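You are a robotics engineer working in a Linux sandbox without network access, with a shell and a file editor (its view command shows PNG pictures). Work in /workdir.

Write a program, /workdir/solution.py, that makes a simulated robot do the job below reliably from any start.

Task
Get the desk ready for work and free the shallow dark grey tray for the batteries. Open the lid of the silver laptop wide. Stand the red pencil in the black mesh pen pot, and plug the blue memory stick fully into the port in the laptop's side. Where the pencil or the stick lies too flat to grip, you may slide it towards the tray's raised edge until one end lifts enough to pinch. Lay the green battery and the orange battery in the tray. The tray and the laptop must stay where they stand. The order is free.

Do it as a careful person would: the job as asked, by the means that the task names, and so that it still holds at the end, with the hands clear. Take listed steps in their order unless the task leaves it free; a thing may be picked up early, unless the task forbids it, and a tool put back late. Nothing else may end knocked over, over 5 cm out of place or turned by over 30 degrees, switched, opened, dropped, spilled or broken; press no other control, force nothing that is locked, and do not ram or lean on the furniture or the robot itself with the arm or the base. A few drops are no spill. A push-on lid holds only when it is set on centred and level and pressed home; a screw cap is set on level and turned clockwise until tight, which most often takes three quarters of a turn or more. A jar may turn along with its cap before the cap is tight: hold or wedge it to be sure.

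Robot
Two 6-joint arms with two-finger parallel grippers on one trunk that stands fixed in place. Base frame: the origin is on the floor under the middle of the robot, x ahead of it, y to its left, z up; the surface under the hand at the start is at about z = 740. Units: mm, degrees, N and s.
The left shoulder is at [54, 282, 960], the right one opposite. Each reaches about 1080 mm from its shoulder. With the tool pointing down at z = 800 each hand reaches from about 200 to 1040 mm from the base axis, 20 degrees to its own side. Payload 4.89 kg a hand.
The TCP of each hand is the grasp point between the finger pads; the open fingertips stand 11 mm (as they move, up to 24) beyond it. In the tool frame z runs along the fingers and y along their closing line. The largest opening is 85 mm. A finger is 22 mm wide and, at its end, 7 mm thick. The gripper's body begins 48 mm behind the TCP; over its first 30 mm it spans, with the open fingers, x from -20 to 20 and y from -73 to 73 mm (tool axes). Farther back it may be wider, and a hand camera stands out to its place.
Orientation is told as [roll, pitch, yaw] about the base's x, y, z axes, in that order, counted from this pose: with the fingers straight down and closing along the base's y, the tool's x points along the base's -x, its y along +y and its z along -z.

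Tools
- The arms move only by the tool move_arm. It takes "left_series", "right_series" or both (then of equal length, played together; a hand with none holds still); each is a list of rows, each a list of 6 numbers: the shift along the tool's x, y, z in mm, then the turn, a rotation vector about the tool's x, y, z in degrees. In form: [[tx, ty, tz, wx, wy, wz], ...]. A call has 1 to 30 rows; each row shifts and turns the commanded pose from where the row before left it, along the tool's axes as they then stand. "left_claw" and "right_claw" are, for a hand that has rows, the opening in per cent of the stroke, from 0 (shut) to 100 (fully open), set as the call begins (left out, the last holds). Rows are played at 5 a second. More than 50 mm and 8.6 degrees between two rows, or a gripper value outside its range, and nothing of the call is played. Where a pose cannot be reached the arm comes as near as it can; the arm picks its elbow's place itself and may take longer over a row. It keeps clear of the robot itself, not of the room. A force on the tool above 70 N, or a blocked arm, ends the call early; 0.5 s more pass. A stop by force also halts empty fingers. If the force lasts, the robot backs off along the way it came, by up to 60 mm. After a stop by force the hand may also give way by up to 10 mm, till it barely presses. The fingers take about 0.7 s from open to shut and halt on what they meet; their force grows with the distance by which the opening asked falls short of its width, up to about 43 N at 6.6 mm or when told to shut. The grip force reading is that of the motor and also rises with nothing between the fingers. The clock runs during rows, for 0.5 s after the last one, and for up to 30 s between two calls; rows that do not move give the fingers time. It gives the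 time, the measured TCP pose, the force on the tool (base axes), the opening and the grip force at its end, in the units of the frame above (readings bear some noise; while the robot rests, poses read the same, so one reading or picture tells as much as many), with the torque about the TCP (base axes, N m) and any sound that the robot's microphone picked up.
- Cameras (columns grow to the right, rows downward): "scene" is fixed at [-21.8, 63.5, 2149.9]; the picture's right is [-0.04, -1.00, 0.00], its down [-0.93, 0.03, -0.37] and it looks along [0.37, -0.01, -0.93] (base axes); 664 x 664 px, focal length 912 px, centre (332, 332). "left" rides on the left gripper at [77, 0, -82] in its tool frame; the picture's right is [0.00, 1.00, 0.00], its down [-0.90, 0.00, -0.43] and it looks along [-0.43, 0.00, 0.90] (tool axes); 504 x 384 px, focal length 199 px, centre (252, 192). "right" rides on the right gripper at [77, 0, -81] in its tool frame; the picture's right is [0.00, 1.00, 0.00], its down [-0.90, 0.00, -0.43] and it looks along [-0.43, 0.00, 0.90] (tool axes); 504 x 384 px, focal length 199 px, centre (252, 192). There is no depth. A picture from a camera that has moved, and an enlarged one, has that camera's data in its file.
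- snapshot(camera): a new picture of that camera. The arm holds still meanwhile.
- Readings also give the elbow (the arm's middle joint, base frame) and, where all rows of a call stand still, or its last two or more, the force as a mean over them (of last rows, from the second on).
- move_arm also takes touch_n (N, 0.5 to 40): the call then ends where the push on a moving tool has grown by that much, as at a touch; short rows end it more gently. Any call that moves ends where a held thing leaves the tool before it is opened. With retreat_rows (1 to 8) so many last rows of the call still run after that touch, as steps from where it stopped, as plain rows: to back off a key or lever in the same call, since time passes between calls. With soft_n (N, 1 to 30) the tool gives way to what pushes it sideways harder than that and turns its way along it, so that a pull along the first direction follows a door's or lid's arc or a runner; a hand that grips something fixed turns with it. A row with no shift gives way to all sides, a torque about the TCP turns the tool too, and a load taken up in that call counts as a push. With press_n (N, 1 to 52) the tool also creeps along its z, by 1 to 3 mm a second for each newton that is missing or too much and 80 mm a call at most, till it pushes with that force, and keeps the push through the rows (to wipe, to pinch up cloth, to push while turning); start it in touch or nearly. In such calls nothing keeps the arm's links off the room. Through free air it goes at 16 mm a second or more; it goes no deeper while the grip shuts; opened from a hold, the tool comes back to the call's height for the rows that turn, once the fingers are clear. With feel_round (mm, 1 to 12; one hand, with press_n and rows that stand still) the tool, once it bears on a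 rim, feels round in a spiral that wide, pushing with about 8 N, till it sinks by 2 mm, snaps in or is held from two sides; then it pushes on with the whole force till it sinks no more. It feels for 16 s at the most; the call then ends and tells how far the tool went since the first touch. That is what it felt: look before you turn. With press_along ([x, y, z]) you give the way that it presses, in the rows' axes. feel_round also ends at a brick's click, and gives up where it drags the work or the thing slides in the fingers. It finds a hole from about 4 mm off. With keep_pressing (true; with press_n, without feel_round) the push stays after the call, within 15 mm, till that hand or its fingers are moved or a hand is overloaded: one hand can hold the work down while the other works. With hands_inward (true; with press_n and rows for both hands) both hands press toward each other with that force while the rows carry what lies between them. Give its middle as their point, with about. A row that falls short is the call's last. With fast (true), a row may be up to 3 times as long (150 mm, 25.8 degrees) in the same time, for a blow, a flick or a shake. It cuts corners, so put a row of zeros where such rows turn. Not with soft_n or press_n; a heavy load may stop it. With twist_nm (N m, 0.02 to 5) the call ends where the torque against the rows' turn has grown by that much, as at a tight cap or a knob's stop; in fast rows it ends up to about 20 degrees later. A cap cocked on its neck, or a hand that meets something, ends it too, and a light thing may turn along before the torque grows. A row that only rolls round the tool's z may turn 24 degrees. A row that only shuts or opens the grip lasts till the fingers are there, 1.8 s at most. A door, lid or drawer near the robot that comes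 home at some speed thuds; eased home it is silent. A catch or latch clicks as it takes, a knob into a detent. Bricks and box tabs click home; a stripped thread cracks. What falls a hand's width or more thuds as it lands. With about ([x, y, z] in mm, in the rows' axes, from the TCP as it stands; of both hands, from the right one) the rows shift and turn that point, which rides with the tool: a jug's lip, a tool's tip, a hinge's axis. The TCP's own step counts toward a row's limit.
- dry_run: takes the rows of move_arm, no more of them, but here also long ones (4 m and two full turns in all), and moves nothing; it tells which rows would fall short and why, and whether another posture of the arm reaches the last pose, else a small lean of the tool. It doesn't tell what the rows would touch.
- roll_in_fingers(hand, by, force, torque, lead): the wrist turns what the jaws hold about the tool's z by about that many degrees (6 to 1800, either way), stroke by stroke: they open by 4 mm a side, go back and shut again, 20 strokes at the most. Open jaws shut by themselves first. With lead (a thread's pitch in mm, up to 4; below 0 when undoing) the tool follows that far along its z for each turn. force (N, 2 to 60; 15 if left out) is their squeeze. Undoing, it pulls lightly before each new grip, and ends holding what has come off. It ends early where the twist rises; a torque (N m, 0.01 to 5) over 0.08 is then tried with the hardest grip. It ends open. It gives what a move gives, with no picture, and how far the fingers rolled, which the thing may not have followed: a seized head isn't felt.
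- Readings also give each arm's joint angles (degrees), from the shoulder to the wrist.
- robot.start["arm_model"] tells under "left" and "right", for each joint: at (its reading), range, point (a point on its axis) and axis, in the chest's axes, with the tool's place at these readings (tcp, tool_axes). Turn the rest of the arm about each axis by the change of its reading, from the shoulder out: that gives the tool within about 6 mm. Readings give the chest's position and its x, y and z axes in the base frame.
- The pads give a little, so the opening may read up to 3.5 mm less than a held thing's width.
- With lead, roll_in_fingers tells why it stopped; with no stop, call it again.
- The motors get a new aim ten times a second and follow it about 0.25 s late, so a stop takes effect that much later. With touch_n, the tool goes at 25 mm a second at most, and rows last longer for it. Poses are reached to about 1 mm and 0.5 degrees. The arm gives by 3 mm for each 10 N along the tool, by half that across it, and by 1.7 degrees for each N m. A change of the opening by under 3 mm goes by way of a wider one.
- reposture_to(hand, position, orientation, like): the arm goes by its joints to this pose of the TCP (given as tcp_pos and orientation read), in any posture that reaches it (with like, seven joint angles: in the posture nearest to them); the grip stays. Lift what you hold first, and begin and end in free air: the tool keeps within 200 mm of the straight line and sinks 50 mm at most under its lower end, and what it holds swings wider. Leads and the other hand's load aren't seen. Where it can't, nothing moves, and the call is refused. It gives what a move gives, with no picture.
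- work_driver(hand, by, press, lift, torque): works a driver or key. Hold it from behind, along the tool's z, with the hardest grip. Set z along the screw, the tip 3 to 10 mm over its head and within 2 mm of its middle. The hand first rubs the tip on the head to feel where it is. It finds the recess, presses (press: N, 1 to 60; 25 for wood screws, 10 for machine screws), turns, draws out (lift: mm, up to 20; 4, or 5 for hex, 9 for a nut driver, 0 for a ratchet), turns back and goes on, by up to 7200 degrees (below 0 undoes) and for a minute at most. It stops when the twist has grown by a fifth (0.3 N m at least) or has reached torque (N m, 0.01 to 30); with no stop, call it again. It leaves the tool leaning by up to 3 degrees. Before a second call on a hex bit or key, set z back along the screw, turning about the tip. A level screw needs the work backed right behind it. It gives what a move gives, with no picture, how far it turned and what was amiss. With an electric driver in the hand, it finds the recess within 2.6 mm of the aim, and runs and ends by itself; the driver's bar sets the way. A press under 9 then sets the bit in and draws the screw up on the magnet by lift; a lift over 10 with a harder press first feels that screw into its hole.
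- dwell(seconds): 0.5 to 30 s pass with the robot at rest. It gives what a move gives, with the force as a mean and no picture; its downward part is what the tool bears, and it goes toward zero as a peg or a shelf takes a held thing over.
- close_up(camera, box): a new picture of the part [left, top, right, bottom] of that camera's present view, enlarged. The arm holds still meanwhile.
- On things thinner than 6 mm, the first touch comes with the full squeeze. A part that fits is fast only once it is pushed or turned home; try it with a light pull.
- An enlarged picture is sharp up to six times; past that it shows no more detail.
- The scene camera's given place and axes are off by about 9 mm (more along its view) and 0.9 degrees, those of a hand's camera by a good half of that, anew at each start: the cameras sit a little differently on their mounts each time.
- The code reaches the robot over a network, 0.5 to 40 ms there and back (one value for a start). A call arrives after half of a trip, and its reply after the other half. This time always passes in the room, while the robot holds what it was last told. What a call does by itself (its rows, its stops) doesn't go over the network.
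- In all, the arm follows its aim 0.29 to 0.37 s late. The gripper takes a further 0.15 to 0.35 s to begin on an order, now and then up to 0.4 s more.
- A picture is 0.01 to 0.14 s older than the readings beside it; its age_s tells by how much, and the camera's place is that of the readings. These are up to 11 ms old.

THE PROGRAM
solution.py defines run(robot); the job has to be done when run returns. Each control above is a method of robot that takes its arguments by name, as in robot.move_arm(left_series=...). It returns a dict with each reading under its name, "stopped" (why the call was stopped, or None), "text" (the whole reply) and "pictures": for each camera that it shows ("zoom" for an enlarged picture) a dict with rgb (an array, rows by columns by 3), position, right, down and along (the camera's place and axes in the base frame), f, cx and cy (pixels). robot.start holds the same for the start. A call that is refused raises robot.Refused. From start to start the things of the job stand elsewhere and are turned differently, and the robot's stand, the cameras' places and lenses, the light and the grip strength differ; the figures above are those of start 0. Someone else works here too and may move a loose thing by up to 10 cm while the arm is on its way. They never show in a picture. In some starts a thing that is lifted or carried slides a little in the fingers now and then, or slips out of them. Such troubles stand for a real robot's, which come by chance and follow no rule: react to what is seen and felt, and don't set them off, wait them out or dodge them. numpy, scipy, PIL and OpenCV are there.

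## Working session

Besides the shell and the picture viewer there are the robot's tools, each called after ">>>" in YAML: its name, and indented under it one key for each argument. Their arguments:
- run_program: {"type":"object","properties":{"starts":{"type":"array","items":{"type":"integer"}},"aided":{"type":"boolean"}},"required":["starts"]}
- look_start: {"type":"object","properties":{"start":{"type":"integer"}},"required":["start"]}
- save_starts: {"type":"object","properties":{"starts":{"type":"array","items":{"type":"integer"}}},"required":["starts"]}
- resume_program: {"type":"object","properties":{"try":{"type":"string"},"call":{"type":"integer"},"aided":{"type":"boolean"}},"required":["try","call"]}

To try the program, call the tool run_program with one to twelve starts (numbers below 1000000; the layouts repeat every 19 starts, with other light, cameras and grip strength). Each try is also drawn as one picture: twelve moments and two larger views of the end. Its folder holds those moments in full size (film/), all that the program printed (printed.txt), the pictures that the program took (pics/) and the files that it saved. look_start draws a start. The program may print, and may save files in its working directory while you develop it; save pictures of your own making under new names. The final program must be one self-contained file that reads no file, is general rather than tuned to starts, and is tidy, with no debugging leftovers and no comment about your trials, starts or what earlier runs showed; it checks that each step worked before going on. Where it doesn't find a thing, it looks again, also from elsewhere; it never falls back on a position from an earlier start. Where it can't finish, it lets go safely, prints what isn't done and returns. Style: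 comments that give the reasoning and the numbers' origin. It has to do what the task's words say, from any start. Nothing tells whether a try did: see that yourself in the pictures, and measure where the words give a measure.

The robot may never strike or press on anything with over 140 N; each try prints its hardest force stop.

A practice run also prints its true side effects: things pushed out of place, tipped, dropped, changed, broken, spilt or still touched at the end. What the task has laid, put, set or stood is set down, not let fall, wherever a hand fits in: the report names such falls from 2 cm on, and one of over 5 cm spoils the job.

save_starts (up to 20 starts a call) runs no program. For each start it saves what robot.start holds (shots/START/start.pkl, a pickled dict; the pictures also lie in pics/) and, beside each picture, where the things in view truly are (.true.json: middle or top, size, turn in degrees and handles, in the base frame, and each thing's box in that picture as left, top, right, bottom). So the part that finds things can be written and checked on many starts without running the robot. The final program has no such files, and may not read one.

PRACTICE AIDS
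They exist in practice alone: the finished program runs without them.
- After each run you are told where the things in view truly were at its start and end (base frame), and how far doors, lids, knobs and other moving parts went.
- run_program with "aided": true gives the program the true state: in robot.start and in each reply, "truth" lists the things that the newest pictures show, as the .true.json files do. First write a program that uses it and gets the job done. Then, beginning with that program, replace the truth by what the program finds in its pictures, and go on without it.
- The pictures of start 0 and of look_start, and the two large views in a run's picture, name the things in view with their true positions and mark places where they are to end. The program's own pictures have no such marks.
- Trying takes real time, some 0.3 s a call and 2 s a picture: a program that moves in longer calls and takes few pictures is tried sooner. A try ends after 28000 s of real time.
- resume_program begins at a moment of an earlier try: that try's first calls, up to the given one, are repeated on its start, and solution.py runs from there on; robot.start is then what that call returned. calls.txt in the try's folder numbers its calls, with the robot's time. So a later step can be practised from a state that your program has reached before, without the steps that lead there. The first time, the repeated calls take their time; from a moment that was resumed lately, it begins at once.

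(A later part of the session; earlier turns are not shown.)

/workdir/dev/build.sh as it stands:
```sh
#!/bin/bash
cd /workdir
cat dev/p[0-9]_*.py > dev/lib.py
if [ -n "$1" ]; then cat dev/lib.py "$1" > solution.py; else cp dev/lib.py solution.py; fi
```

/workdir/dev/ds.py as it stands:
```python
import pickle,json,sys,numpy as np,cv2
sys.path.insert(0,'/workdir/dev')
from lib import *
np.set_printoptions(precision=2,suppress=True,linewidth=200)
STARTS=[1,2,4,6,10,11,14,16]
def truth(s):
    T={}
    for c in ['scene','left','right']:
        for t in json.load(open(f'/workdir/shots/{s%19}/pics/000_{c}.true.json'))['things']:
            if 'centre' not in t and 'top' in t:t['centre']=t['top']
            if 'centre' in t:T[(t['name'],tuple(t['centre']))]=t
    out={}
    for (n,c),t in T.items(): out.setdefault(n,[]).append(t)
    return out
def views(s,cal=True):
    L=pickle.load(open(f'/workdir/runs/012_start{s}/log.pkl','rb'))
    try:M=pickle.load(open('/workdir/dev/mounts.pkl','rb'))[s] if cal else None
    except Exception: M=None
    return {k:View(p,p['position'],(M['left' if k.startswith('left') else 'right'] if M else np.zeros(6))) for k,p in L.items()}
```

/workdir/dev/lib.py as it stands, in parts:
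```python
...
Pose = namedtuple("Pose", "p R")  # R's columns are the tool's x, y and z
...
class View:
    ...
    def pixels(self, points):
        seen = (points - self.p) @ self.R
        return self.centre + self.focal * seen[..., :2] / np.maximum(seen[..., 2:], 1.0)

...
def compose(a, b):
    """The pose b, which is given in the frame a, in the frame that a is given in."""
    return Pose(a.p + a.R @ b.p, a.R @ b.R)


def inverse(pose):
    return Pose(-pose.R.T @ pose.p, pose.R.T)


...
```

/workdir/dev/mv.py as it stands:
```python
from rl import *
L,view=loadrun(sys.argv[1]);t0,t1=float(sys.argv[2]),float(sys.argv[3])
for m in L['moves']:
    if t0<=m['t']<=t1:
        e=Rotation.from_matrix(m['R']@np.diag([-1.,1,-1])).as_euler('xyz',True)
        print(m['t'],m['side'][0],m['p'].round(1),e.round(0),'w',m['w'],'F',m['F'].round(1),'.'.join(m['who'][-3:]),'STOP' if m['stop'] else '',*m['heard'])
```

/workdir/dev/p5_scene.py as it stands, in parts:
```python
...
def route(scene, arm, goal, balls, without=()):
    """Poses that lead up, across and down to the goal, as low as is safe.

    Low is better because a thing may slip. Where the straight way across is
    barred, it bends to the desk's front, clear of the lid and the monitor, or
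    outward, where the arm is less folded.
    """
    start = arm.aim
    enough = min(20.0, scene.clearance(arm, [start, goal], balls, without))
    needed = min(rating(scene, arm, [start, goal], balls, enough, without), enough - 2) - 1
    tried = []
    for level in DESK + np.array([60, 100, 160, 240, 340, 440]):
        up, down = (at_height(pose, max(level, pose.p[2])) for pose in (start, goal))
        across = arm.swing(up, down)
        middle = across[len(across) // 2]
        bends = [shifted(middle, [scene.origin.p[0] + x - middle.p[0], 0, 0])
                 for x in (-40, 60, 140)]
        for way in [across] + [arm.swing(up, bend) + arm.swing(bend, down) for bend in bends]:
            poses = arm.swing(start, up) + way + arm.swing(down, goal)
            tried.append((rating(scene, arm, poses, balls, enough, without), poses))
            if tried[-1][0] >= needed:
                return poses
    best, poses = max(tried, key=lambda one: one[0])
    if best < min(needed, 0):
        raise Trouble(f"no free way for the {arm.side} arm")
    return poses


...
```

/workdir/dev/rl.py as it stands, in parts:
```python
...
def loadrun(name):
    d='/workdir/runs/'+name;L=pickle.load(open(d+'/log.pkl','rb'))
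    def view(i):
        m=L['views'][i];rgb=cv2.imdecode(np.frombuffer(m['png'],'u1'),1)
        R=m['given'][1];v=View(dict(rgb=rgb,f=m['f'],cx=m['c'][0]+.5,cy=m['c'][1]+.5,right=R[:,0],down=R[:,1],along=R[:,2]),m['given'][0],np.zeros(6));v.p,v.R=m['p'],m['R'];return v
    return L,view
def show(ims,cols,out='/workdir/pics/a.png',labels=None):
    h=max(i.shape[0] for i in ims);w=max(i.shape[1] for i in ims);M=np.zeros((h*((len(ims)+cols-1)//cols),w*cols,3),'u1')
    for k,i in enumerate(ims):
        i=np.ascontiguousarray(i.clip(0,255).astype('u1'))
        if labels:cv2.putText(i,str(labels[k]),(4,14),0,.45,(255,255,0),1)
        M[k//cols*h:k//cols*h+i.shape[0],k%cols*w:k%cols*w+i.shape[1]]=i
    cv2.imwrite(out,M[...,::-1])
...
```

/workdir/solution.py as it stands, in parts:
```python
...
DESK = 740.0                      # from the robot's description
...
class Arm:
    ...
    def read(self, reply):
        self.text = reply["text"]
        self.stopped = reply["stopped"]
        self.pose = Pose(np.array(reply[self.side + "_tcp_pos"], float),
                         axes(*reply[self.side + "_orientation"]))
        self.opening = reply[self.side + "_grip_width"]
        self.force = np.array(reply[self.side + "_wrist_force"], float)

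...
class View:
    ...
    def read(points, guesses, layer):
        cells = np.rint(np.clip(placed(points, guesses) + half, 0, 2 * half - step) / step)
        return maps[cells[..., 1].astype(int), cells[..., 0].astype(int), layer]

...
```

```bash
cd /workdir/dev && cat > t27.py <<'E'
from rl import *
import os
ims=[];labs=[]
for d in sorted(glob.glob('/workdir/runs/02[1-3]*')+glob.glob('/workdir/runs/017*')):
    if not os.path.exists(d+'/log.pkl'):continue
    n=os.path.basename(d);L,view=loadrun(n)
    def pose(t):
        m=[m for m in L['moves'] if m['side']=='right' and m['t']<=t+1e-6][-1];return Pose(m['p'],m['R'])
    held=None;first=False
    for e in L['log']:
        if e['f']=='fit_bar' and 'lower_pencil' in e['who']:
            held=compose(inverse(pose(e['t'])),Pose(*e['res'][0]));first=True
        if e['f']=='fit_pot' and 'lower_pencil' in e['who'] and held is not None and first:
            first=False
            v=view(e['views'][0]);b=compose(pose(e['t']),held)
            ends=v.pixels(np.array([b.p-86*b.R[:,0],b.p+86*b.R[:,0]]))
            im=np.ascontiguousarray(v.rgb.astype('u1'))
            for q in ends:cv2.circle(im,tuple(int(x) for x in q),5,(0,255,255),1)
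            ims.append(im[:300,100:400]);labs.append(n)
print(len(ims));show(ims,6,labels=labs)
E
python t27.py; grep depth ../runs/02[1-3]*/printed.txt ../runs/017*/printed.txt | cut -c1-60
```

```text
21
../runs/021_start1/printed.txt:   depth -5.291478601804329
../runs/021_start12/printed.txt:   depth -0.1230563700686808
../runs/021_start13/printed.txt:   depth -7.630701353872135
../runs/021_start14/printed.txt:   depth -3.8729675497315057
../runs/021_start16/printed.txt:   depth -1.2288225837994784
../runs/021_start18/printed.txt:   depth 5.019363472139968
../runs/022_start20/printed.txt:   depth -0.1443250425600351
../runs/022_start21/printed.txt:   depth -1.1900214889135217
../runs/022_start22/printed.txt:   depth -1.9207440088111494
../runs/022_start23/printed.txt:   depth 5.7107717538348926
../runs/022_start28/printed.txt:   depth -8.561742467951044
../runs/022_start36/printed.txt:   depth 0.34705315701173206
../runs/023_start10/printed.txt:   depth -0.3855606634623981
../runs/017_start11/printed.txt:   depth -13.23147312085363
../runs/017_start12/printed.txt:   depth -1.2998881262200719
../runs/017_start14/printed.txt:   depth -2.231397455470787
../runs/017_start15/printed.txt:   depth -0.3161459534529928
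../runs/017_start16/printed.txt:   depth -1.7628654298619195
../runs/017_start17/printed.txt:   depth -14.04696960920397
../runs/017_start18/printed.txt:   depth -2.7968003492440916
```

View /workdir/pics/a.png

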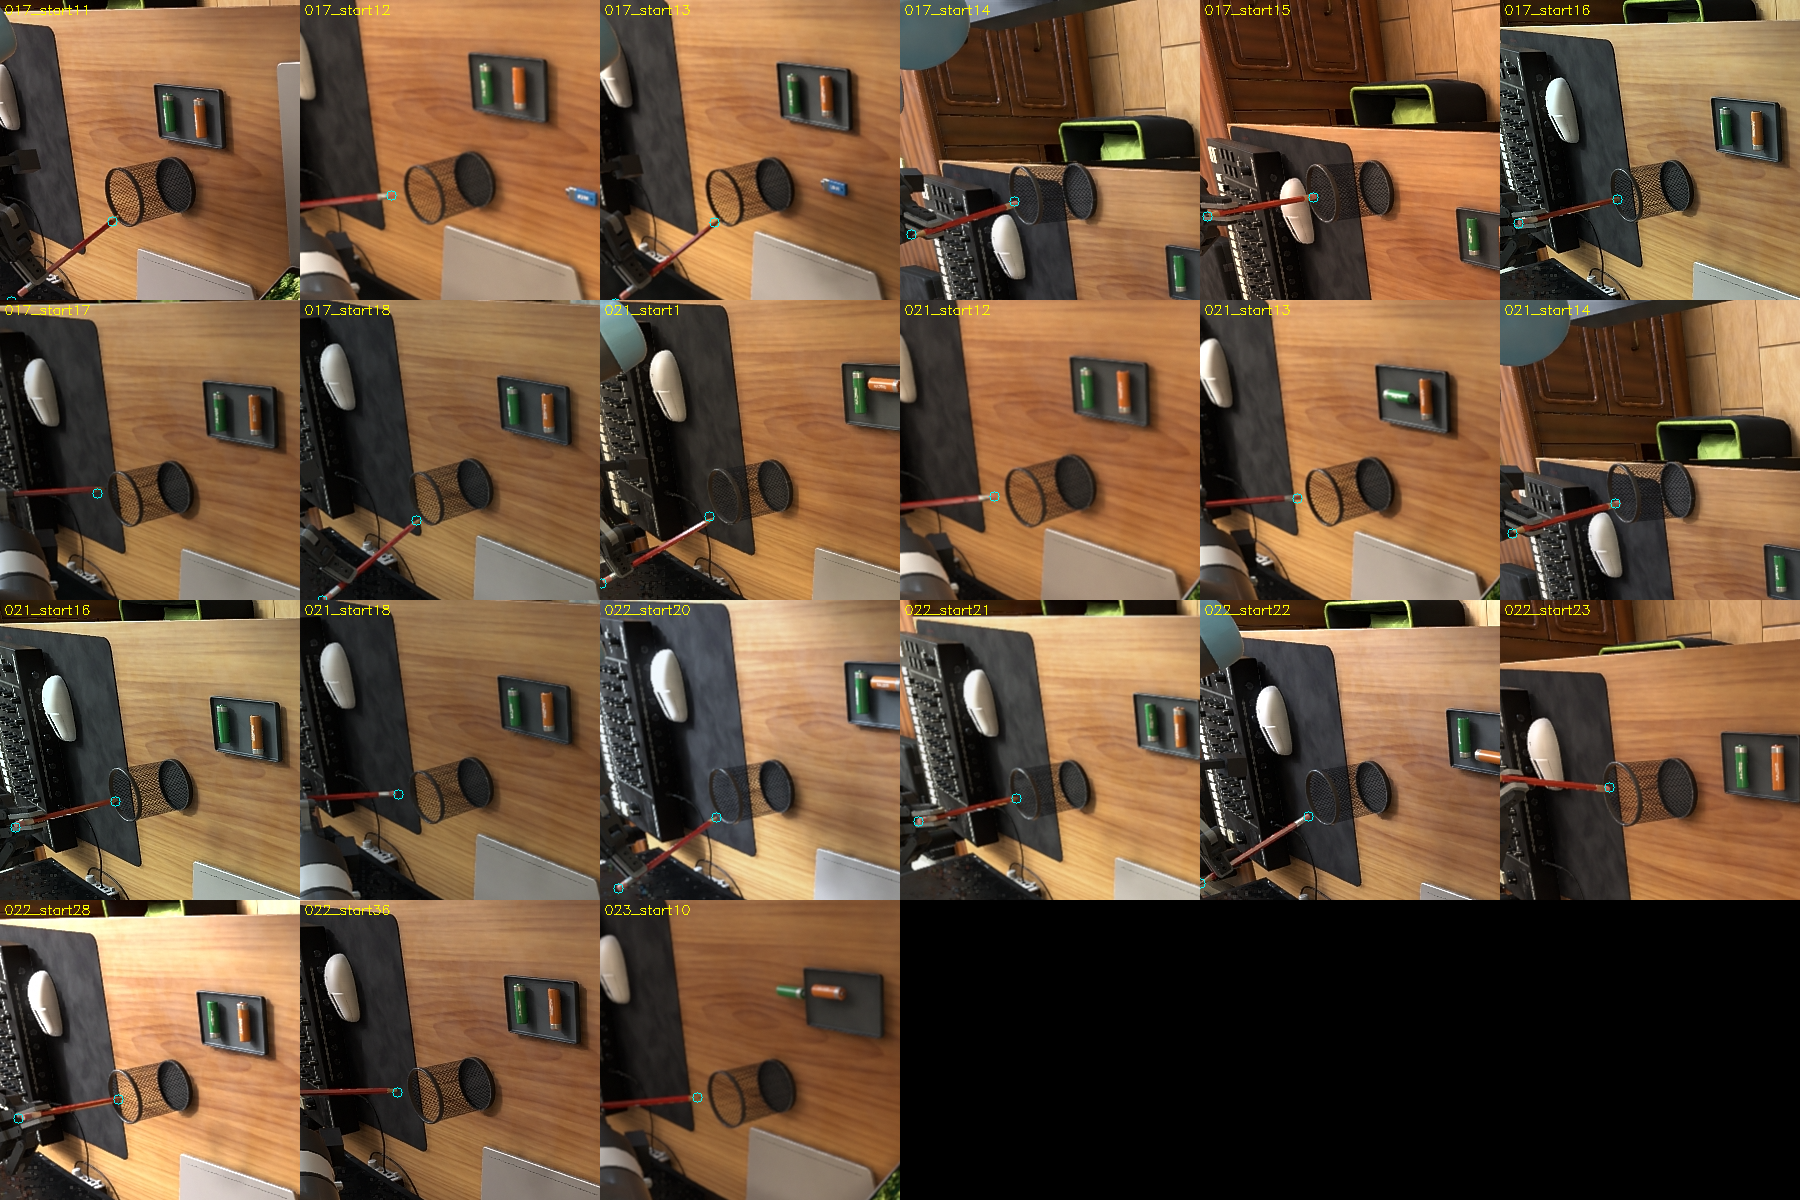

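```bash
cd /workdir/dev && python - <<'E'
s=open('p5_scene.py').read()
s=s.replace('''    tried = []
    for level in DESK + np.array([60, 100, 160, 240, 340, 440]):
''','''    # A bar held off its middle may tip in the fingers, and then hangs that much lower.
    hang = abs(arm.held.p @ arm.held.R[:, 0]) if arm.holds else 0.0
    tried = []
    for level in DESK + np.array([60 + hang, 100 + hang, 160, 240, 340, 440]):
''')
open('p5_scene.py','w').write(s)
E
./build.sh dev/hook_drop.py; python -c "import ast;ast.parse(open('/workdir/solution.py').read())"
```

```text
(no output)
```

>>> run_program:
  starts: [0,5,7,9,15]

```text
start 0: the program ran to its end; ended at 469 s after 208 calls; force stops 0; side effects: none; picture: runs/025_start0/film.png
truly, at the start (base frame, mm): laptop lid middle [490.0, 255.0, 805.0], turned to 24.4 degrees (shut 0.0, open 130.0); pencil middle [391.0, -28.0, 744.0], turned 2.0 degrees; pen pot middle [571.0, -223.0, 789.0], turned 98.0 degrees; memory stick middle [440.0, -121.0, 747.0], turned 90.0 degrees; laptop middle [478.0, 254.0, 746.0], turned 8.0 degrees; rechargeable battery middle [329.0, -323.0, 747.0], turned -123.0 degrees; battery tray top [440.0, -100.0, 744.0], turned -90.0 degrees; rechargeable battery middle [342.0, -167.0, 747.0], turned 154.0 degrees; curved monitor middle [765.0, -121.0, 1043.0], turned to 0.0 degrees (shut -3.0, open 14.0); monitor stand middle [783.0, -118.0, 925.0], turned -89.0 degrees; laptop trackpad middle [412.0, 250.0, 751.0], slid to -0.0 (shut 0.0, open 1.0); battery tray middle [440.0, -100.0, 744.0], turned -90.0 degrees
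truly, at the end (base frame, mm): laptop lid middle [650.0, 266.0, 862.0], turned to 113.9 degrees (shut 0.0, open 130.0); pencil middle [576.0, -239.0, 815.0], turned 91.0 degrees; pen pot middle [571.0, -223.0, 789.0], turned 98.0 degrees; memory stick middle [505.0, 456.0, 746.0], turned 0.0 degrees; laptop middle [478.0, 254.0, 746.0], turned 5.0 degrees; rechargeable battery middle [441.0, -133.0, 751.0], turned -91.0 degrees; battery tray top [440.0, -100.0, 744.0], turned -90.0 degrees; rechargeable battery middle [440.0, -66.0, 751.0], turned 89.0 degrees
truly, parts that move: laptop lid turns from 0 (shut) to 130 (open) degrees: 24.4 at the start, 24.4 to 113.9 on the way, 113.9 at the end; curved monitor turns from -3 (shut) to 14 (open) degrees: 0 at the start, 0 to 0 on the way, 0 at the end; laptop trackpad slides from 0 (shut) to 1 (open) mm: -0 at the start, -0 to -0 on the way, -0 at the end; interface line knob turns from 0 (shut) to 270 (open) degrees: 100 at the start, 100 to 100 on the way, 100 at the end; interface gain knob turns from 0 (shut) to 270 (open) degrees: 0 at the start, 0 to 0 on the way, 0 at the end; interface output knob turns from 0 (shut) to 270 (open) degrees: 170 at the start, 170 to 170 on the way, 170 at the end; left mouse button slides from 0 (shut) to 1 (open) mm: -0 at the start, -0 to -0 on the way, -0 at the end; right mouse button slides from 0 (shut) to 1 (open) mm: -0 at the start, -0 to -0 on the way, -0 at the end
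  INJECTED drop of memory stick at [461.  75. 806.]
Trying to plug in the memory stick: injected.
   port [-1.1 -0.2  0. ] bias 0.6 slid [-2.6  0.   0. ] c 1.56
   226.6 left ['plug_in', 'push_home']  ['heard: snap']
   push 0.0 sank -1.2000000000000455 [0.8 0.1 0.1]
   lean [-5.1 -3.6  0.3]
   gap -0.5 0.91 0.16800355911254883
  INJECTED drop of green battery at [ 365. -280.  803.]
Trying to lay the green battery in the tray: injected.
  INJECTED drop of orange battery at [ 361. -147.  800.]
Trying to lay the orange battery in the tray: injected.
  INJECTED drop of pencil at [ 520. -227.  972.]
Seeing where the pencil went: injected.
All done.
time 469.1

start 5: the program ran to its end; ended at 501 s after 228 calls; force stops 0; side effects: none; picture: runs/025_start5/film.png
truly, at the start (base frame, mm): laptop lid middle [540.0, 305.0, 805.0], turned to 24.4 degrees (shut 0.0, open 130.0); pencil middle [422.0, 98.0, 744.0], turned -9.0 degrees; pen pot middle [545.0, -293.0, 789.0], turned 157.0 degrees; memory stick middle [490.0, -71.0, 747.0], turned 90.0 degrees; laptop middle [528.0, 304.0, 746.0], turned 8.0 degrees; rechargeable battery middle [384.0, -230.0, 747.0], turned 120.0 degrees; battery tray top [490.0, -50.0, 744.0], turned -90.0 degrees; rechargeable battery middle [387.0, -110.0, 747.0], turned -136.0 degrees; laptop trackpad middle [462.0, 300.0, 751.0], slid to -0.0 (shut 0.0, open 1.0); curved monitor middle [815.0, -70.0, 1043.0], turned to 0.0 degrees (shut -3.0, open 14.0)
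truly, at the end (base frame, mm): laptop lid middle [701.0, 316.0, 862.0], turned to 114.3 degrees (shut 0.0, open 130.0); pencil middle [561.0, -291.0, 816.0], turned 5.0 degrees; pen pot middle [545.0, -293.0, 789.0], turned 157.0 degrees; memory stick middle [555.0, 506.0, 746.0], turned -176.0 degrees; laptop middle [528.0, 304.0, 746.0], turned 5.0 degrees; rechargeable battery middle [490.0, -82.0, 751.0], turned 90.0 degrees; battery tray top [490.0, -50.0, 744.0], turned -90.0 degrees; rechargeable battery middle [492.0, 3.0, 751.0], turned 88.0 degrees
truly, parts that move: laptop lid turns from 0 (shut) to 130 (open) degrees: 24.4 at the start, 24.4 to 114.3 on the way, 114.3 at the end; laptop trackpad slides from 0 (shut) to 1 (open) mm: -0 at the start, -0 to -0 on the way, -0 at the end; curved monitor turns from -3 (shut) to 14 (open) degrees: 0 at the start, 0 to 0 on the way, 0 at the end; interface line knob turns from 0 (shut) to 270 (open) degrees: 100 at the start, 100 to 100 on the way, 100 at the end; interface gain knob turns from 0 (shut) to 270 (open) degrees: 0 at the start, 0 to 0 on the way, 0 at the end; interface output knob turns from 0 (shut) to 270 (open) degrees: 170 at the start, 170 to 170 on the way, 170 at the end; left mouse button slides from 0 (shut) to 1 (open) mm: -0 at the start, -0 to -0 on the way, -0 at the end; right mouse button slides from 0 (shut) to 1 (open) mm: -0 at the start, -0 to -0 on the way, -0 at the end
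  INJECTED drop of memory stick at [532. 328. 806.]
Trying to plug in the memory stick: injected.
   port [ 0.3 -0.1  0. ] bias -0.2 slid [-1.1  0.   0. ] c 1.74
   233.1 left ['plug_in', 'push_home']  ['heard: snap']
   push 0.0 sank -1.099999999999909 [ 0.7 -0.   0. ]
   lean [-1.6 -3.   0.4]
   lean [-4.4 -1.3  0.7]
   gap -0.1 0.89 0.2042698860168457
  INJECTED drop of green battery at [ 422. -177.  800.]
Trying to lay the green battery in the tray: injected.
  INJECTED drop of orange battery at [476. -30. 800.]
Trying to lay the orange battery in the tray: injected.
   397.5 right ['lower_pencil', '_tr'] None ['heard: thud']
  INJECTED drop of pencil at [ 553. -148.  961.]
Seeing where the pencil went: injected.
Trying to stand the pencil in the pot: the pencil is not in the pot.
   depth -7.217196164691441
All done.
time 500.6

start 7: the program ran to its end; ended at 587 s after 276 calls; force stops 0; side effects: none; picture: runs/025_start7/film.png
truly, at the start (base frame, mm): laptop lid middle [490.0, 255.0, 805.0], turned to 24.4 degrees (shut 0.0, open 130.0); pencil middle [516.0, -174.0, 744.0], turned 180.0 degrees; pen pot middle [592.0, -308.0, 789.0], turned 18.0 degrees; memory stick middle [440.0, -121.0, 747.0], turned 90.0 degrees; laptop middle [478.0, 254.0, 746.0], turned 8.0 degrees; rechargeable battery middle [335.0, -366.0, 747.0], turned 34.0 degrees; battery tray top [440.0, -100.0, 744.0], turned -90.0 degrees; rechargeable battery middle [416.0, -293.0, 747.0], turned 82.0 degrees; curved monitor middle [765.0, -121.0, 1043.0], turned to 0.0 degrees (shut -3.0, open 14.0); interface output knob middle [775.0, 162.0, 791.0], turned to 170.0 degrees (shut 0.0, open 270.0); interface line knob middle [733.0, 166.0, 760.0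], turned to 100.0 degrees (shut 0.0, open 270.0); interface gain knob middle [721.0, 210.0, 760.0], turned to 0.0 degrees (shut 0.0, open 270.0); laptop trackpad middle [412.0, 250.0, 751.0], slid to -0.0 (shut 0.0, open 1.0); audio interface middle [782.0, 200.0, 762.0], turned -76.0 degrees
truly, at the end (base frame, mm): laptop lid middle [650.0, 266.0, 862.0], turned to 113.9 degrees (shut 0.0, open 130.0); pencil middle [607.0, -303.0, 816.0], turned 29.0 degrees; pen pot middle [592.0, -308.0, 789.0], turned 18.0 degrees; memory stick middle [505.0, 456.0, 746.0], turned -174.0 degrees; laptop middle [478.0, 254.0, 746.0], turned 5.0 degrees; rechargeable battery middle [429.0, -63.0, 751.0], turned 1.0 degrees; battery tray top [440.0, -98.0, 744.0], turned -90.0 degrees; rechargeable battery middle [456.0, -114.0, 751.0], turned 0.0 degrees
truly, parts that move: laptop lid turns from 0 (shut) to 130 (open) degrees: 24.4 at the start, 24.4 to 113.9 on the way, 113.9 at the end; curved monitor turns from -3 (shut) to 14 (open) degrees: 0 at the start, 0 to 0 on the way, 0 at the end; interface output knob turns from 0 (shut) to 270 (open) degrees: 170 at the start, 170 to 170 on the way, 170 at the end; interface line knob turns from 0 (shut) to 270 (open) degrees: 100 at the start, 100 to 100 on the way, 100 at the end; interface gain knob turns from 0 (shut) to 270 (open) degrees: 0 at the start, 0 to 0 on the way, 0 at the end; laptop trackpad slides from 0 (shut) to 1 (open) mm: -0 at the start, -0 to -0 on the way, -0 at the end; left mouse button slides from 0 (shut) to 1 (open) mm: -0 at the start, -0 to -0 on the way, -0 at the end; right mouse button slides from 0 (shut) to 1 (open) mm: -0 at the start, -0 to -0 on the way, -0 at the end
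  INJECTED drop of memory stick at [468. 149. 806.]
Trying to plug in the memory stick: injected.
   port [0.6 0.4 0. ] bias 0.4 slid [ 0.3 -0.   0. ] c 1.85
   sank -3.6000000000000227
   port [0.3 0.  0. ] bias 0.6 slid [-2.2  0.   0. ] c 1.8
   263.4 left ['plug_in', 'push_home']  ['heard: snap']
   push 0.0 sank -0.23733505235952634 [1.5 0.6 0.4]
   lean [-3.5 -2.2  3.3]
   gap -0.0 0.91 0.13869047164916992
  INJECTED drop of green battery at [ 385. -273.  803.]
Trying to lay the green battery in the tray: injected.
Trying to lay the green battery in the tray: the green battery is no longer where it was seen.
  INJECTED drop of orange battery at [ 431. -192.  800.]
Trying to lay the orange battery in the tray: injected.
  INJECTED drop of pencil at [ 543. -194.  910.]
Seeing where the pencil went: injected.
Trying to stand the pencil in the pot: the pencil is not in the pot.
   depth 6.039740299595469
All done.
time 587.4

start 9: the program ran to its end; ended at 521 s after 241 calls; force stops 0; side effects: none; picture: runs/025_start9/film.png
truly, at the start (base frame, mm): laptop lid middle [490.0, 205.0, 805.0], turned to 24.4 degrees (shut 0.0, open 130.0); pencil middle [382.0, -69.0, 744.0], turned -5.0 degrees; pen pot middle [559.0, -251.0, 789.0], turned 37.0 degrees; memory stick middle [440.0, -171.0, 747.0], turned 90.0 degrees; laptop middle [478.0, 204.0, 746.0], turned 8.0 degrees; rechargeable battery middle [333.0, -358.0, 747.0], turned -88.0 degrees; battery tray top [440.0, -150.0, 744.0], turned -90.0 degrees; rechargeable battery middle [423.0, -278.0, 747.0], turned 36.0 degrees; curved monitor middle [765.0, -171.0, 1043.0], turned to 0.0 degrees (shut -3.0, open 14.0); battery tray middle [440.0, -150.0, 744.0], turned -90.0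 degrees; monitor stand middle [783.0, -168.0, 925.0], turned -89.0 degrees; laptop trackpad middle [412.0, 200.0, 751.0], slid to -0.0 (shut 0.0, open 1.0); interface output knob middle [775.0, 112.0, 791.0], turned to 170.0 degrees (shut 0.0, open 270.0); audio interface middle [782.0, 150.0, 762.0], turned -76.0 degrees
truly, at the end (base frame, mm): laptop lid middle [650.0, 216.0, 862.0], turned to 113.7 degrees (shut 0.0, open 130.0); pencil middle [575.0, -248.0, 816.0], turned 17.0 degrees; pen pot middle [559.0, -251.0, 789.0], turned 37.0 degrees; memory stick middle [505.0, 406.0, 746.0], turned -173.0 degrees; laptop middle [478.0, 204.0, 746.0], turned 5.0 degrees; rechargeable battery middle [451.0, -139.0, 751.0], turned -106.0 degrees; battery tray top [442.0, -150.0, 744.0], turned -89.0 degrees; rechargeable battery middle [441.0, -181.0, 751.0], turned 92.0 degrees
truly, parts that move: laptop lid turns from 0 (shut) to 130 (open) degrees: 24.4 at the start, 24.4 to 113.7 on the way, 113.7 at the end; curved monitor turns from -3 (shut) to 14 (open) degrees: 0 at the start, 0 to 0 on the way, 0 at the end; laptop trackpad slides from 0 (shut) to 1 (open) mm: -0 at the start, -0 to -0 on the way, -0 at the end; interface output knob turns from 0 (shut) to 270 (open) degrees: 170 at the start, 170 to 170 on the way, 170 at the end; left mouse button slides from 0 (shut) to 1 (open) mm: -0 at the start, -0 to -0 on the way, -0 at the end; monitor input button slides from 0 (shut) to 2 (open) mm: -0 at the start, -0 to -0 on the way, -0 at the end; monitor power button slides from 0 (shut) to 2 (open) mm: -0 at the start, -0 to -0 on the way, -0 at the end; right mouse button slides from 0 (shut) to 1 (open) mm: -0 at the start, -0 to -0 on the way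, -0 at the end
   174.1 left ['push_home', '_tr'] None ['heard: click']
  INJECTED drop of memory stick at [481. 227. 806.]
Trying to plug in the memory stick: injected.
   port [-0.6  0.1  0. ] bias 1.5 slid [ 1.7 -0.   0. ] c 1.27
   254.1 left ['plug_in', 'push_home']  ['heard: snap']
   push 0.0 sank -3.5 [-1.1  0.7  0.7]
   lean [-2.1  4.3 -0.3]
   lean [-4.1  4.2  2.3]
   gap -0.1 0.89 0.18970012664794922
  INJECTED drop of green battery at [ 438. -200.  803.]
Trying to lay the green battery in the tray: injected.
  INJECTED drop of orange battery at [ 435. -219.  800.]
Trying to lay the orange battery in the tray: injected.
  INJECTED drop of pencil at [ 417. -153.  964.]
Seeing where the pencil went: injected.
Trying to stand the pencil in the pot: the pencil is not in the pot.
   depth -16.5669425644435
All done.
time 521.2

start 15: the program ran to its end; ended at 822 s after 341 calls; force stops 0; side effects: cell tray was pushed out of place; picture: runs/025_start15/film.png
truly, at the start (base frame, mm): laptop lid middle [540.0, 255.0, 805.0], turned to 24.4 degrees (shut 0.0, open 130.0); pencil middle [384.0, -33.0, 744.0], turned -102.0 degrees; pen pot middle [442.0, -361.0, 789.0], turned 12.0 degrees; memory stick middle [490.0, -121.0, 747.0], turned 90.0 degrees; laptop middle [528.0, 254.0, 746.0], turned 8.0 degrees; rechargeable battery middle [400.0, -187.0, 747.0], turned -127.0 degrees; battery tray top [490.0, -100.0, 744.0], turned -90.0 degrees; rechargeable battery middle [557.0, -179.0, 747.0], turned -168.0 degrees; curved monitor middle [815.0, -121.0, 1043.0], turned to 0.0 degrees (shut -3.0, open 14.0); battery tray middle [490.0, -100.0, 744.0], turned -90.0 degrees; laptop trackpad middle [462.0, 250.0, 751.0],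 slid to -0.0 (shut 0.0, open 1.0); monitor stand middle [833.0, -118.0, 925.0], turned -89.0 degrees
truly, at the end (base frame, mm): laptop lid middle [700.0, 266.0, 862.0], turned to 113.8 degrees (shut 0.0, open 130.0); pencil middle [440.0, -345.0, 816.0], turned 92.0 degrees; pen pot middle [442.0, -361.0, 789.0], turned 12.0 degrees; memory stick middle [555.0, 456.0, 746.0], turned 2.0 degrees; laptop middle [528.0, 254.0, 746.0], turned 5.0 degrees; rechargeable battery middle [637.0, -95.0, 751.0], turned 89.0 degrees; battery tray top [644.0, -90.0, 744.0], turned -90.0 degrees; rechargeable battery middle [689.0, -97.0, 747.0], turned -180.0 degrees
truly, parts that move: laptop lid turns from 0 (shut) to 130 (open) degrees: 24.4 at the start, 24.4 to 113.8 on the way, 113.8 at the end; curved monitor turns from -3 (shut) to 14 (open) degrees: 0 at the start, 0 to 0 on the way, 0 at the end; laptop trackpad slides from 0 (shut) to 1 (open) mm: -0 at the start, -0 to -0 on the way, -0 at the end; interface line knob turns from 0 (shut) to 270 (open) degrees: 100 at the start, 100 to 100 on the way, 100 at the end; interface gain knob turns from 0 (shut) to 270 (open) degrees: 0 at the start, 0 to 0 on the way, 0 at the end; interface output knob turns from 0 (shut) to 270 (open) degrees: 170 at the start, 170 to 170 on the way, 170 at the end; left mouse button slides from 0 (shut) to 1 (open) mm: -0 at the start, -0 to -0 on the way, -0 at the end; right mouse button slides from 0 (shut) to 1 (open) mm: -0 at the start, -0 to -0 on the way, -0 at the end
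Trying to plug in the memory stick: the memory stick is no longer where it was seen.
Trying to plug in the memory stick: the stick did not snap into the port.
  INJECTED drop of green battery at [ 529. -215.  800.]
Trying to lay the green battery in the tray: injected.
Trying to lay the orange battery in the tray: the fingers shut to 17 mm on the orange battery.
Trying to lay the orange battery in the tray: no room to lay the orange battery down.
  INJECTED drop of orange battery at [ 612. -118.  817.]
Trying to free the right hand: injected.
   432.9 right ['lower_pencil', '_tr'] None ['heard: thud']
  INJECTED drop of pencil at [ 397. -164.  905.]
Seeing where the pencil went: injected.
Trying to stand the pencil in the pot: the pencil is not in the pot.
   depth 3.4100836763138083
Trying to plug in the memory stick: the stick did not snap into the port.
Trying to plug in the memory stick: the stick can be neither gripped nor slid free.
Trying to lay the orange battery in the tray: no room to grip the orange battery.
Trying to lay the orange battery in the tray: no room to grip the orange battery.
  INJECTED drop of memory stick at [592. 213. 806.]
Trying to plug in the memory stick: injected.
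   port [-0.1 -1.8  0. ] bias 0.5 slid [-1.  0.  0.] c 1.98
   790.8 left ['plug_in', 'push_home']  ['heard: snap']
   push 0.0 sank -1.1999999999999318 [0.1 0.7 0.3]
   lean [-1.1  0.3 -0.5]
   lean [-6.2 -0.6 -0.4]
   gap 0.3 0.92 0.18485641479492188
Trying to lay the orange battery in the tray: no room to grip the orange battery.
Trying to lay the orange battery in the tray: no room to grip the orange battery.
Not done: lay the orange battery in the tray.
time 821.5
```

```bash
cd /workdir/dev && python rl.py 025_start15 | cut -c1-330 | sed -n '8,60p'
```

```text
[18] t129 survey.note_tray:  tray [489.4 -99.3] 0.2 q0.94;  pot [ 443.9 -360.4] 0.0 q0.65;  green  [ 399.2 -186.7  747. ] -38 q0.85;  orange [ 555.7 -177.1  747. ] -79 q0.60;  pencil [383.8 -31.4 743.8] 78 q0.83;  memory [ 490.3 -121.1  743.5] 88 q0.75;
[19] t145 look_closely.note_tray:  tray [ 490.2 -100.7] 0.3 q0.87;  green  [ 399.3 -187.5  747. ] -38 q0.79;  orange [ 557.1 -179.   747. ] -79 q0.82;  pencil [383.6 -32.7 743.8] 78 q0.62;  memory [ 489.9 -119.3  743.5] 91 q0.91;  memory [ 490.3 -119.7  743.5] 89 q0.91;
[20] t150 pick.locate:  memory [475.6 -75.5 743.5] 96 q0.62;
[21] t163 survey.note_tray:  tray [489.4 -99.1] 0.4 q0.94;  pot [ 441.1 -357.3] 0.0 q0.65;  green  [ 399.2 -186.5  747. ] -38 q0.84;  orange [ 555.7 -176.6  747. ] -79 q0.60;  pencil [383.9 -31.2 743.8] 78 q0.83;  memory [475.6 -75.2 743.5] 90 q0.82;
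[22] t183 look_closely.note_tray:  tray [489.9 -99.2] -0.3 q0.79;  green  [ 334.5 -227.3  747. ] 0 q0.00;  orange [ 558.4 -163.3  747. ] 158 q0.32;  pencil [383.6 -32.1 743.8] 78 q0.83;  memory [474.8 -76.3 743.5] 93 q0.91;  memory [474.8 -75.9 743.5] 93 q0.91;
[23] t198 look_closely.note_tray:  tray [ 508.3 -129.3] -0.3 q1.00;  green  [ 399.2 -187.8  747. ] -38 q0.77;  orange [ 557.9 -178.2  747. ] -79 q0.73;  pencil [383.5 -31.8 743.8] 78 q0.62;  memory [ 493.  -104.9  743.5] 93 q0.91;  memory [ 493.  -104.2  743.5] 93 q0.90;
[24] t203 look_closely.note_tray:  tray [ 508.1 -129.2] -0.2 q0.77;  green  [ 398.7 -187.4  747. ] -36 q0.77;  orange [ 557.8 -178.   747. ] -79 q0.58;  pencil [383.3 -32.4 743.8] 78 q0.71;  memory [ 492.9 -105.   743.5] 93 q0.91;  memory [ 493.  -104.6  743.5] 93 q0.91;
[25] t218 look_closely.note_tray:  tray [ 524.6 -159.2] -0.2 q1.00;  green  [ 398.3 -187.   747. ] -37 q0.69;  orange [ 578.7 -178.9  747. ] -91 q0.77;  pencil [383.4 -32.8 743.8] 77 q0.61;  memory [ 509.6 -135.2  743.5] 93 q0.91;  memory [ 509.7 -135.5  743.5] 93 q0.90;
[26] t222 look_closely.note_tray:  tray [ 524.5 -158.5] -0.8 q0.82;  green  [ 398.7 -187.4  747. ] -41 q0.70;  orange [ 578.3 -178.5  747. ] -91 q0.87;  pencil [383.3 -32.2 743.8] 77 q0.63;  memory [ 509.9 -136.1  743.5] 93 q0.90;  memory [ 510.  -135.6  743.5] 93 q0.91;
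[27] t236 look_closely.note_tray:  tray [ 538.4 -166.8] -0.0 q0.91;  green  [ 401.9 -185.3  747. ] -59 q0.47;  orange [ 583.8 -179.1  747. ] -91 q0.83;  pencil [373.  -80.6 743.8] 78 q0.53;  memory [ 523.4 -143.4  743.5] 93 q0.90;  memory [ 523.4 -143.8  743.5] 93 q0.91;
[28] t240 look_closely.note_tray:  tray [ 538.3 -167.7] -0.8 q0.77;  green  [ 405.2 -191.6  747. ] -40 q0.51;  orange [ 584.  -179.1  747. ] -91 q0.77;  pencil [374.6 -70.5 743.8] 78 q0.61;  memory [ 523.6 -143.5  743.5] 92 q0.90;  memory [ 523.5 -143.   743.5] 92 q0.91;
[29] t264 survey.note_tray:  tray [ 550.5 -187.1] 0.4 q0.89;  pot [ 441.  -357.4] 0.0 q0.68;  green  [ 399.2 -187.   747. ] -38 q0.84;  orange [ 597.4 -177.4  747. ] -91 q0.83;  pencil [383.7 -31.5 743.8] 78 q0.82;  memory [ 536.9 -166.1  743.5] 97 q0.71;
[30] t273 look_closely.note_tray:  tray [ 534.2 -170.8] -35.8 q0.29;  orange [ 353.6 -317.5  747. ] 0 q0.00;  pencil [375.  -75.3 743.8] 75 q0.18;  memory [ 538.5 -166.5  743.5] 93 q0.57;  green  [ 399.3 -187.   747. ] -38 q0.86;  green  [ 399.7 -187.1  747. ] -37 q0.86;
[31] t278 pick.locate:  green  [ 400.  -187.5  747. ] -38 q0.83;
[32] t304 survey.note_tray:  tray [ 550.3 -186.7] 0.3 q0.86;  pot [ 441.2 -357.4] 0.0 q0.64;  green  [ 542.2 -219.1  747. ] -4 q0.63;  orange [ 597.5 -177.1  747. ] -91 q0.84;  pencil [383.7 -30.9 743.8] 78 q0.83;  memory [ 537.3 -165.4  743.5] 94 q0.71;
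[33] t311 survey.note_tray:  tray [ 550.4 -186.6] 0.3 q0.86;  pot [ 440.7 -357. ] 0.0 q0.65;  green  [ 542.1 -219.1  747. ] -3 q0.63;  orange [ 597.5 -178.2  747. ] -91 q0.82;  pencil [383.7 -30.9 743.8] 78 q0.84;  memory [ 537.5 -165.4  743.5] 94 q0.71;
[34] t322 look_closely.note_tray:  tray [ 550.9 -187. ] -0.3 q0.96;  pencil [ 591.9 -202.9  743.8] 54 q0.00;  memory [ 535.  -163.   743.5] 94 q0.85;  green  [ 539.4 -219.5  747. ] -4 q0.73;  orange [ 595.6 -178.2  747. ] -91 q0.81;  orange [ 595.4 -178.6  747. ] -92 q0.80;
[35] t327 pick.locate:  orange [ 595.7 -178.7  747. ] -91 q0.79;
[36] t352 survey.note_tray:  tray [ 552.6 -186. ] -1.6 q0.87;  pot [ 441.7 -356.7] 0.0 q0.65;  green  [ 542.7 -218.1  747. ] -6 q0.64;  orange [ 599.7 -177.7  747. ] -92 q0.83;  pencil [383.6 -31.2 743.8] 78 q0.84;  memory [ 538.9 -165.   743.5] 94 q0.69;
[37] t362 look_closely.note_tray:  tray [ 552.8 -186.2] -1.4 q0.96;  pencil [ 541.  -254.2  743.8] 54 q0.00;  memory [ 537.4 -162.1  743.5] 92 q0.85;  green  [ 541.4 -218.9  747. ] -5 q0.73;  orange [ 597.6 -178.5  747. ] -93 q0.79;  orange [ 597.5 -178.7  747. ] -93 q0.79;
[38] t367 pick.locate:  orange [ 598.2 -178.6  747. ] -91 q0.79;
[39] t398 survey.note_tray:  tray [ 575.2 -105. ] -0.1 q0.92;  pot [ 441.4 -357.7] 0.0 q0.67;  green  [ 568. -111.  747.] -2 q0.68;  orange [678.9 -94.4 747. ] -93 q0.73;  pencil [383.8 -31.2 743.8] 78 q0.84;  memory [561.2 -81.2 743.5] 97 q0.69;
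[40] t398 stand_pencil.pot_moved:  pot [ 444.1 -363.9] 0.0 q0.56;
[41] t409 look_closely.note_tray:  tray [599.4 -76.7] 38.0 q0.15;  memory [ 232.2 -226.9  743.5] 0 q0.00;  green  [ 230.  -230.9  747. ] 0 q0.00;  orange [390.8  -3.8 747. ] -101 q0.03;  pencil [384.3 -31.6 743.8] 78 q0.75;  pencil [384.4 -32.4 743.8] 78 q0.76;
[42] t413 pick.locate:  pencil [384.9 -29.  743.8] 78 q0.73;
[43] t427 lower_pencil.note_held:  pencil [383.  -33.  768.2] 77 q0.69;
[44] t444 note_pencil.note_pot:  pot [ 441.8 -358. ] 0.0 q0.68;
[45] t447 note_pencil.note_pot:  pot [ 442.6 -360.3] 0.0 q0.75;
[44] t447 stand_pencil.note_pencil:  pencil_in_pot 0.0;
[46] t451 note_pencil.note_pot:  pot [ 441.7 -355.6] 0.0 q0.59;
[44] t451 stand_pencil.note_pencil:  pencil_in_pot 0.0011989952763542533;
[47] t456 note_pencil.note_pot:  pot [ 442.3 -360.9] 0.0 q0.82;
[44] t456 stand_pencil.note_pencil:  pencil_in_pot 0.0011615267721936107;
[48] t464 note_pencil.note_pot:  pot [ 441.5 -356.7] 0.0 q0.71;
[44] t464 stand_pencil.note_pencil:  pencil_in_pot 0.0045175701379776;
[49] t469 survey.note_tray:  tray [ 575.5 -104.8] -0.3 q0.93;  pot [ 441.5 -357.7] 0.0 q0.66;  green  [ 568.2 -111.6  747. ] -1 q0.69;  orange [678.8 -95.4 747. ] -93 q0.68;  pencil [ 446.5 -142.   743.8] 17 q0.88;  memory [560.5 -81.3 743.5] 97 q0.65;
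[50] t469 stand_pencil.pot_moved:  pot [ 444.2 -364.2] 0.0 q0.56;
[51] t480 look_closely.note_tray:  tray [ 522.7 -118.4] 55.1 q0.25;  memory [ 329.1 -247.8  743.5] 80 q0.02;  green  [ 248.3 -307.2  747. ] 0 q0.00;  orange [501.9 -99.  747. ] 161 q0.02;  pencil [ 448.6 -141.8  743.8] 17 q0.79;  pencil [ 448.7 -141.5  743.8] 17 q0.80;
[52] t485 pick.locate:  pencil [ 450.1 -140.8  743.8] 17 q0.72;
[53] t494 lower_pencil.note_held:  pencil [ 450.3 -143.1  767.6] 16 q0.65;
[54] t500 lower_pencil.pot_moved:  pot [ 443.2 -363.6] 0.0 q0.57;
[55] t513 lower_pencil.pot_moved:  pot [ 444.1 -363.5] 0.0 q0.55;
[56] t524 note_pencil.note_pot:  pot [ 441.4 -356.4] 0.0 q0.64;
[57] t527 note_pencil.note_pot:  pot [ 443.4 -359.5] 0.0 q0.76;
[56] t527 stand_pencil.note_pencil:  pencil_in_pot 1.0;
[58] t531 survey.note_tray:  tray [ 574.3 -105.1] -0.2 q0.94;  pot [ 442.2 -356.7] 0.0 q0.65;  green  [ 568.3 -111.   747. ] -1 q0.67;  orange [678.8 -94.8 747. ] -93 q0.73;  memory [561.8 -81.  743.5] 95 q0.68;
[59] t548 look_closely.note_tray:  tray [ 575.4 -105.5] 0.1 q0.89;  green  [ 567.5 -110.8  747. ] 1 q0.82;  orange [675.6 -97.5 747. ] -92 q0.73;  memory [560.1 -80.3 743.5] 92 q0.88;  memory [560.3 -80.4 743.5] 92 q0.89;
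[60] t561 look_closely.note_tray:  tray [ 589.1 -102.1] 0.4 q0.99;  green  [ 581.3 -107.5  747. ] 1 q0.81;  orange [675.9 -97.2 747. ] -91 q0.73;  memory [574.5 -77.1 743.5] 91 q0.89;  memory [574.6 -76.9 743.5] 91 q0.90;
[61] t566 look_closely.note_tray:  tray [ 589.6 -103.2] 0.0 q0.77;  green  [ 581.7 -107.6  747. ] 1 q0.83;  orange [676.2 -96.9 747. ] -91 q0.74;  memory [575.  -77.3 743.5] 91 q0.90;  memory [575.  -77.4 743.5] 92 q0.90;
[62] t579 look_closely.note_tray:  tray [602.6 -99.4] -0.1 q0.95;  green  [ 595.2 -104.   747. ] 1 q0.83;  orange [675.9 -97.6 747. ] -91 q0.78;  memory [588.7 -73.7 743.5] 90 q0.89;  memory [588.5 -74.1 743.5] 92 q0.90;
[63] t584 look_closely.note_tray:  tray [ 603.1 -100. ] 0.0 q0.77;  green  [ 595.2 -103.7  747. ] 1 q0.84;  orange [676.4 -96.8 747. ] -90 q0.79;  memory [588.8 -74.3 743.5] 92 q0.89;  memory [588.7 -73.9 743.5] 91 q0.90;
[64] t597 look_closely.note_tray:  tray [617.2 -96.9] 0.1 q1.00;  green  [ 609.3 -100.4  747. ] 1 q0.83;  orange [676.  -96.8 747. ] -91 q0.78;  memory [602.9 -70.7 743.5] 93 q0.89;  memory [603.1 -70.5 743.5] 91 q0.90;
[65] t601 look_closely.note_tray:  tray [616.9 -96.6] -0.6 q0.77;  green  [ 608.9 -100.6  747. ] -2 q0.81;  orange [676.1 -97.1 747. ] -91 q0.78;  memory [602.9 -70.3 743.5] 93 q0.88;  memory [603.1 -70.5 743.5] 91 q0.89;
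```

```bash
cd /workdir/dev && python mv.py 025_start15 140 262
```

```text
145.4 l [ 488.1 -126.5  899.7] [-0.  0. 88.] w 28.6 F [-1.2  0.2  0.3] _tr.travel.go 
150.3 l [ 490.8 -125.2  797.4] [-0.  0. 89.] w 28.6 F [ 0.1  0.1 -0.9] plug_in.pick.go 
151.7 l [ 490.4 -124.3  839.3] [-0.  0. 89.] w 28.6 F [-0.5  0.3 -0.6] attempt.recover.go 
159.3 l [ 401.5  463.1 1232.9] [-40.  -0.  -0.] w 85.2 F [-0.4 -0.6  0. ] _tr.travel.go 
163.0 r [ 509.9 -167.2 1220. ] [ 0. -0.  0.] w 85.2 F [0.7 0.3 0.6] _tr.travel.go 
174.6 r [ 398.  -461.6 1231.8] [40.  0.  0.] w 85.2 F [0.2 0.  0.8] _tr.travel.go 
182.6 l [476.5 -76.8 902.3] [-0.  0. 90.] w 0.0 F [-0.6 -0.3  0. ] _tr.travel.go 
186.5 l [478.2 -75.  805. ] [-0.  0. 90.] w 0.0 F [-0.4 -0.1  0.4] plug_in.slide_free.go 
187.6 l [477.8 -75.2 784. ] [-0.  0. 90.] w 0.0 F [ 0.  -0.5 -0.1] slide_free.feel.go 
190.3 l [474.9 -76.8 774.8] [-0.  0. 90.] w 0.0 F [ 0.3 -0.9  1.2] plug_in.slide_free.feel STOP
193.6 l [ 493.8 -106.1  774.7] [-0.  0. 90.] w 0.0 F [-0.5  1.4  6.6] plug_in.slide_free.go 
194.7 l [ 493.4 -105.1  800.7] [-0.  0. 90.] w 0.0 F [ 0.2 -0.5  0.1] plug_in.slide_free.go 
197.5 l [ 493.7 -113.2  896.4] [ 0. -0. 93.] w 28.9 F [ 0.8 -0.2  0.4] _tr.travel.go 
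202.9 l [ 494.4 -105.3  902.3] [ 0. -0. 93.] w 0.0 F [ 0.7 -0.8 -0.1] _tr.travel.go 
207.1 l [ 491.2 -104.1  801.8] [ 0. -0. 93.] w 0.0 F [ 0.3 -0.1  1.1] plug_in.slide_free.go 
208.2 l [ 490.8 -105.8  781.5] [ 0. -0. 93.] w 0.0 F [0.  0.7 1. ] slide_free.feel.go 
210.5 l [ 493.  -106.4  774.7] [ 0. -0. 93.] w 0.0 F [0.4 0.4 0. ] plug_in.slide_free.feel STOP
213.8 l [ 509.6 -136.6  774.6] [ 0.  0. 93.] w 0.0 F [-2.3  1.   6.1] plug_in.slide_free.go 
214.9 l [ 511.7 -137.3  803.1] [ 0. -0. 93.] w 0.0 F [ 0.4 -0.1  0.2] plug_in.slide_free.go 
217.7 l [ 512.9 -141.9  896.5] [ 0.  0. 93.] w 29.1 F [-0.8  0.2 -0.9] _tr.travel.go 
222.5 l [ 511.5 -136.8  901.7] [ 0.  0. 93.] w 0.2 F [-0.7  0.6 -0.3] _tr.travel.go 
226.3 l [ 510.4 -133.8  802.7] [ 0.  0. 93.] w 0.2 F [ 0.5 -0.9 -0.2] plug_in.slide_free.go 
227.4 l [ 511.3 -135.   782. ] [ 0.  0. 93.] w 0.2 F [0.1 0.2 0.1] slide_free.feel.go 
229.8 l [ 510.7 -137.9  774.8] [ 0.  0. 93.] w 0.2 F [-0.7  0.3  1.5] plug_in.slide_free.feel STOP
231.9 l [ 523.8 -145.4  774.8] [ 0.  0. 93.] w 0.2 F [-1.1  1.9  5.4] plug_in.slide_free.go 
233.0 l [ 523.5 -143.5  802.7] [ 0.  0. 93.] w 0.2 F [ 0.2 -0.6  0.5] plug_in.slide_free.go 
235.7 l [ 523.4 -148.9  896.6] [-0. -0. 93.] w 28.9 F [-0.4  0.4  0.1] _tr.travel.go 
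240.4 l [ 522.8 -143.2  902.1] [-0. -0. 93.] w 0.0 F [-0.4  0.4 -0.6] _tr.travel.go 
244.3 l [ 524.  -144.   801.2] [-0. -0. 93.] w 0.0 F [ 0.4  0.1 -0.2] plug_in.slide_free.go 
245.4 l [ 523.9 -144.2  783.1] [-0. -0. 93.] w 0.0 F [-0.2  0.4  0.7] slide_free.feel.go 
247.8 l [ 524.2 -143.2  774.8] [-0. -0. 93.] w 0.0 F [-0.7  0.6  0.7] plug_in.slide_free.feel STOP
250.5 l [ 537.2 -163.9  774.7] [-0. -0. 93.] w 0.0 F [-0.5  1.7  5. ] plug_in.slide_free.go 
251.6 l [ 537.1 -163.3  803. ] [-0. -0. 93.] w 0.0 F [ 1.   0.3 -0.9] plug_in.slide_free.go 
259.2 l [ 400.1  459.3 1227.1] [-40.   0.   0.] w 85.2 F [-0.6 -0.1 -0.1] _tr.travel.go 
260.1 l [ 400.2  459.3 1227.1] [-40.   0.   0.] w 85.2 F [ 1.1 -0.3 -0.3] _tr.travel.go 
```

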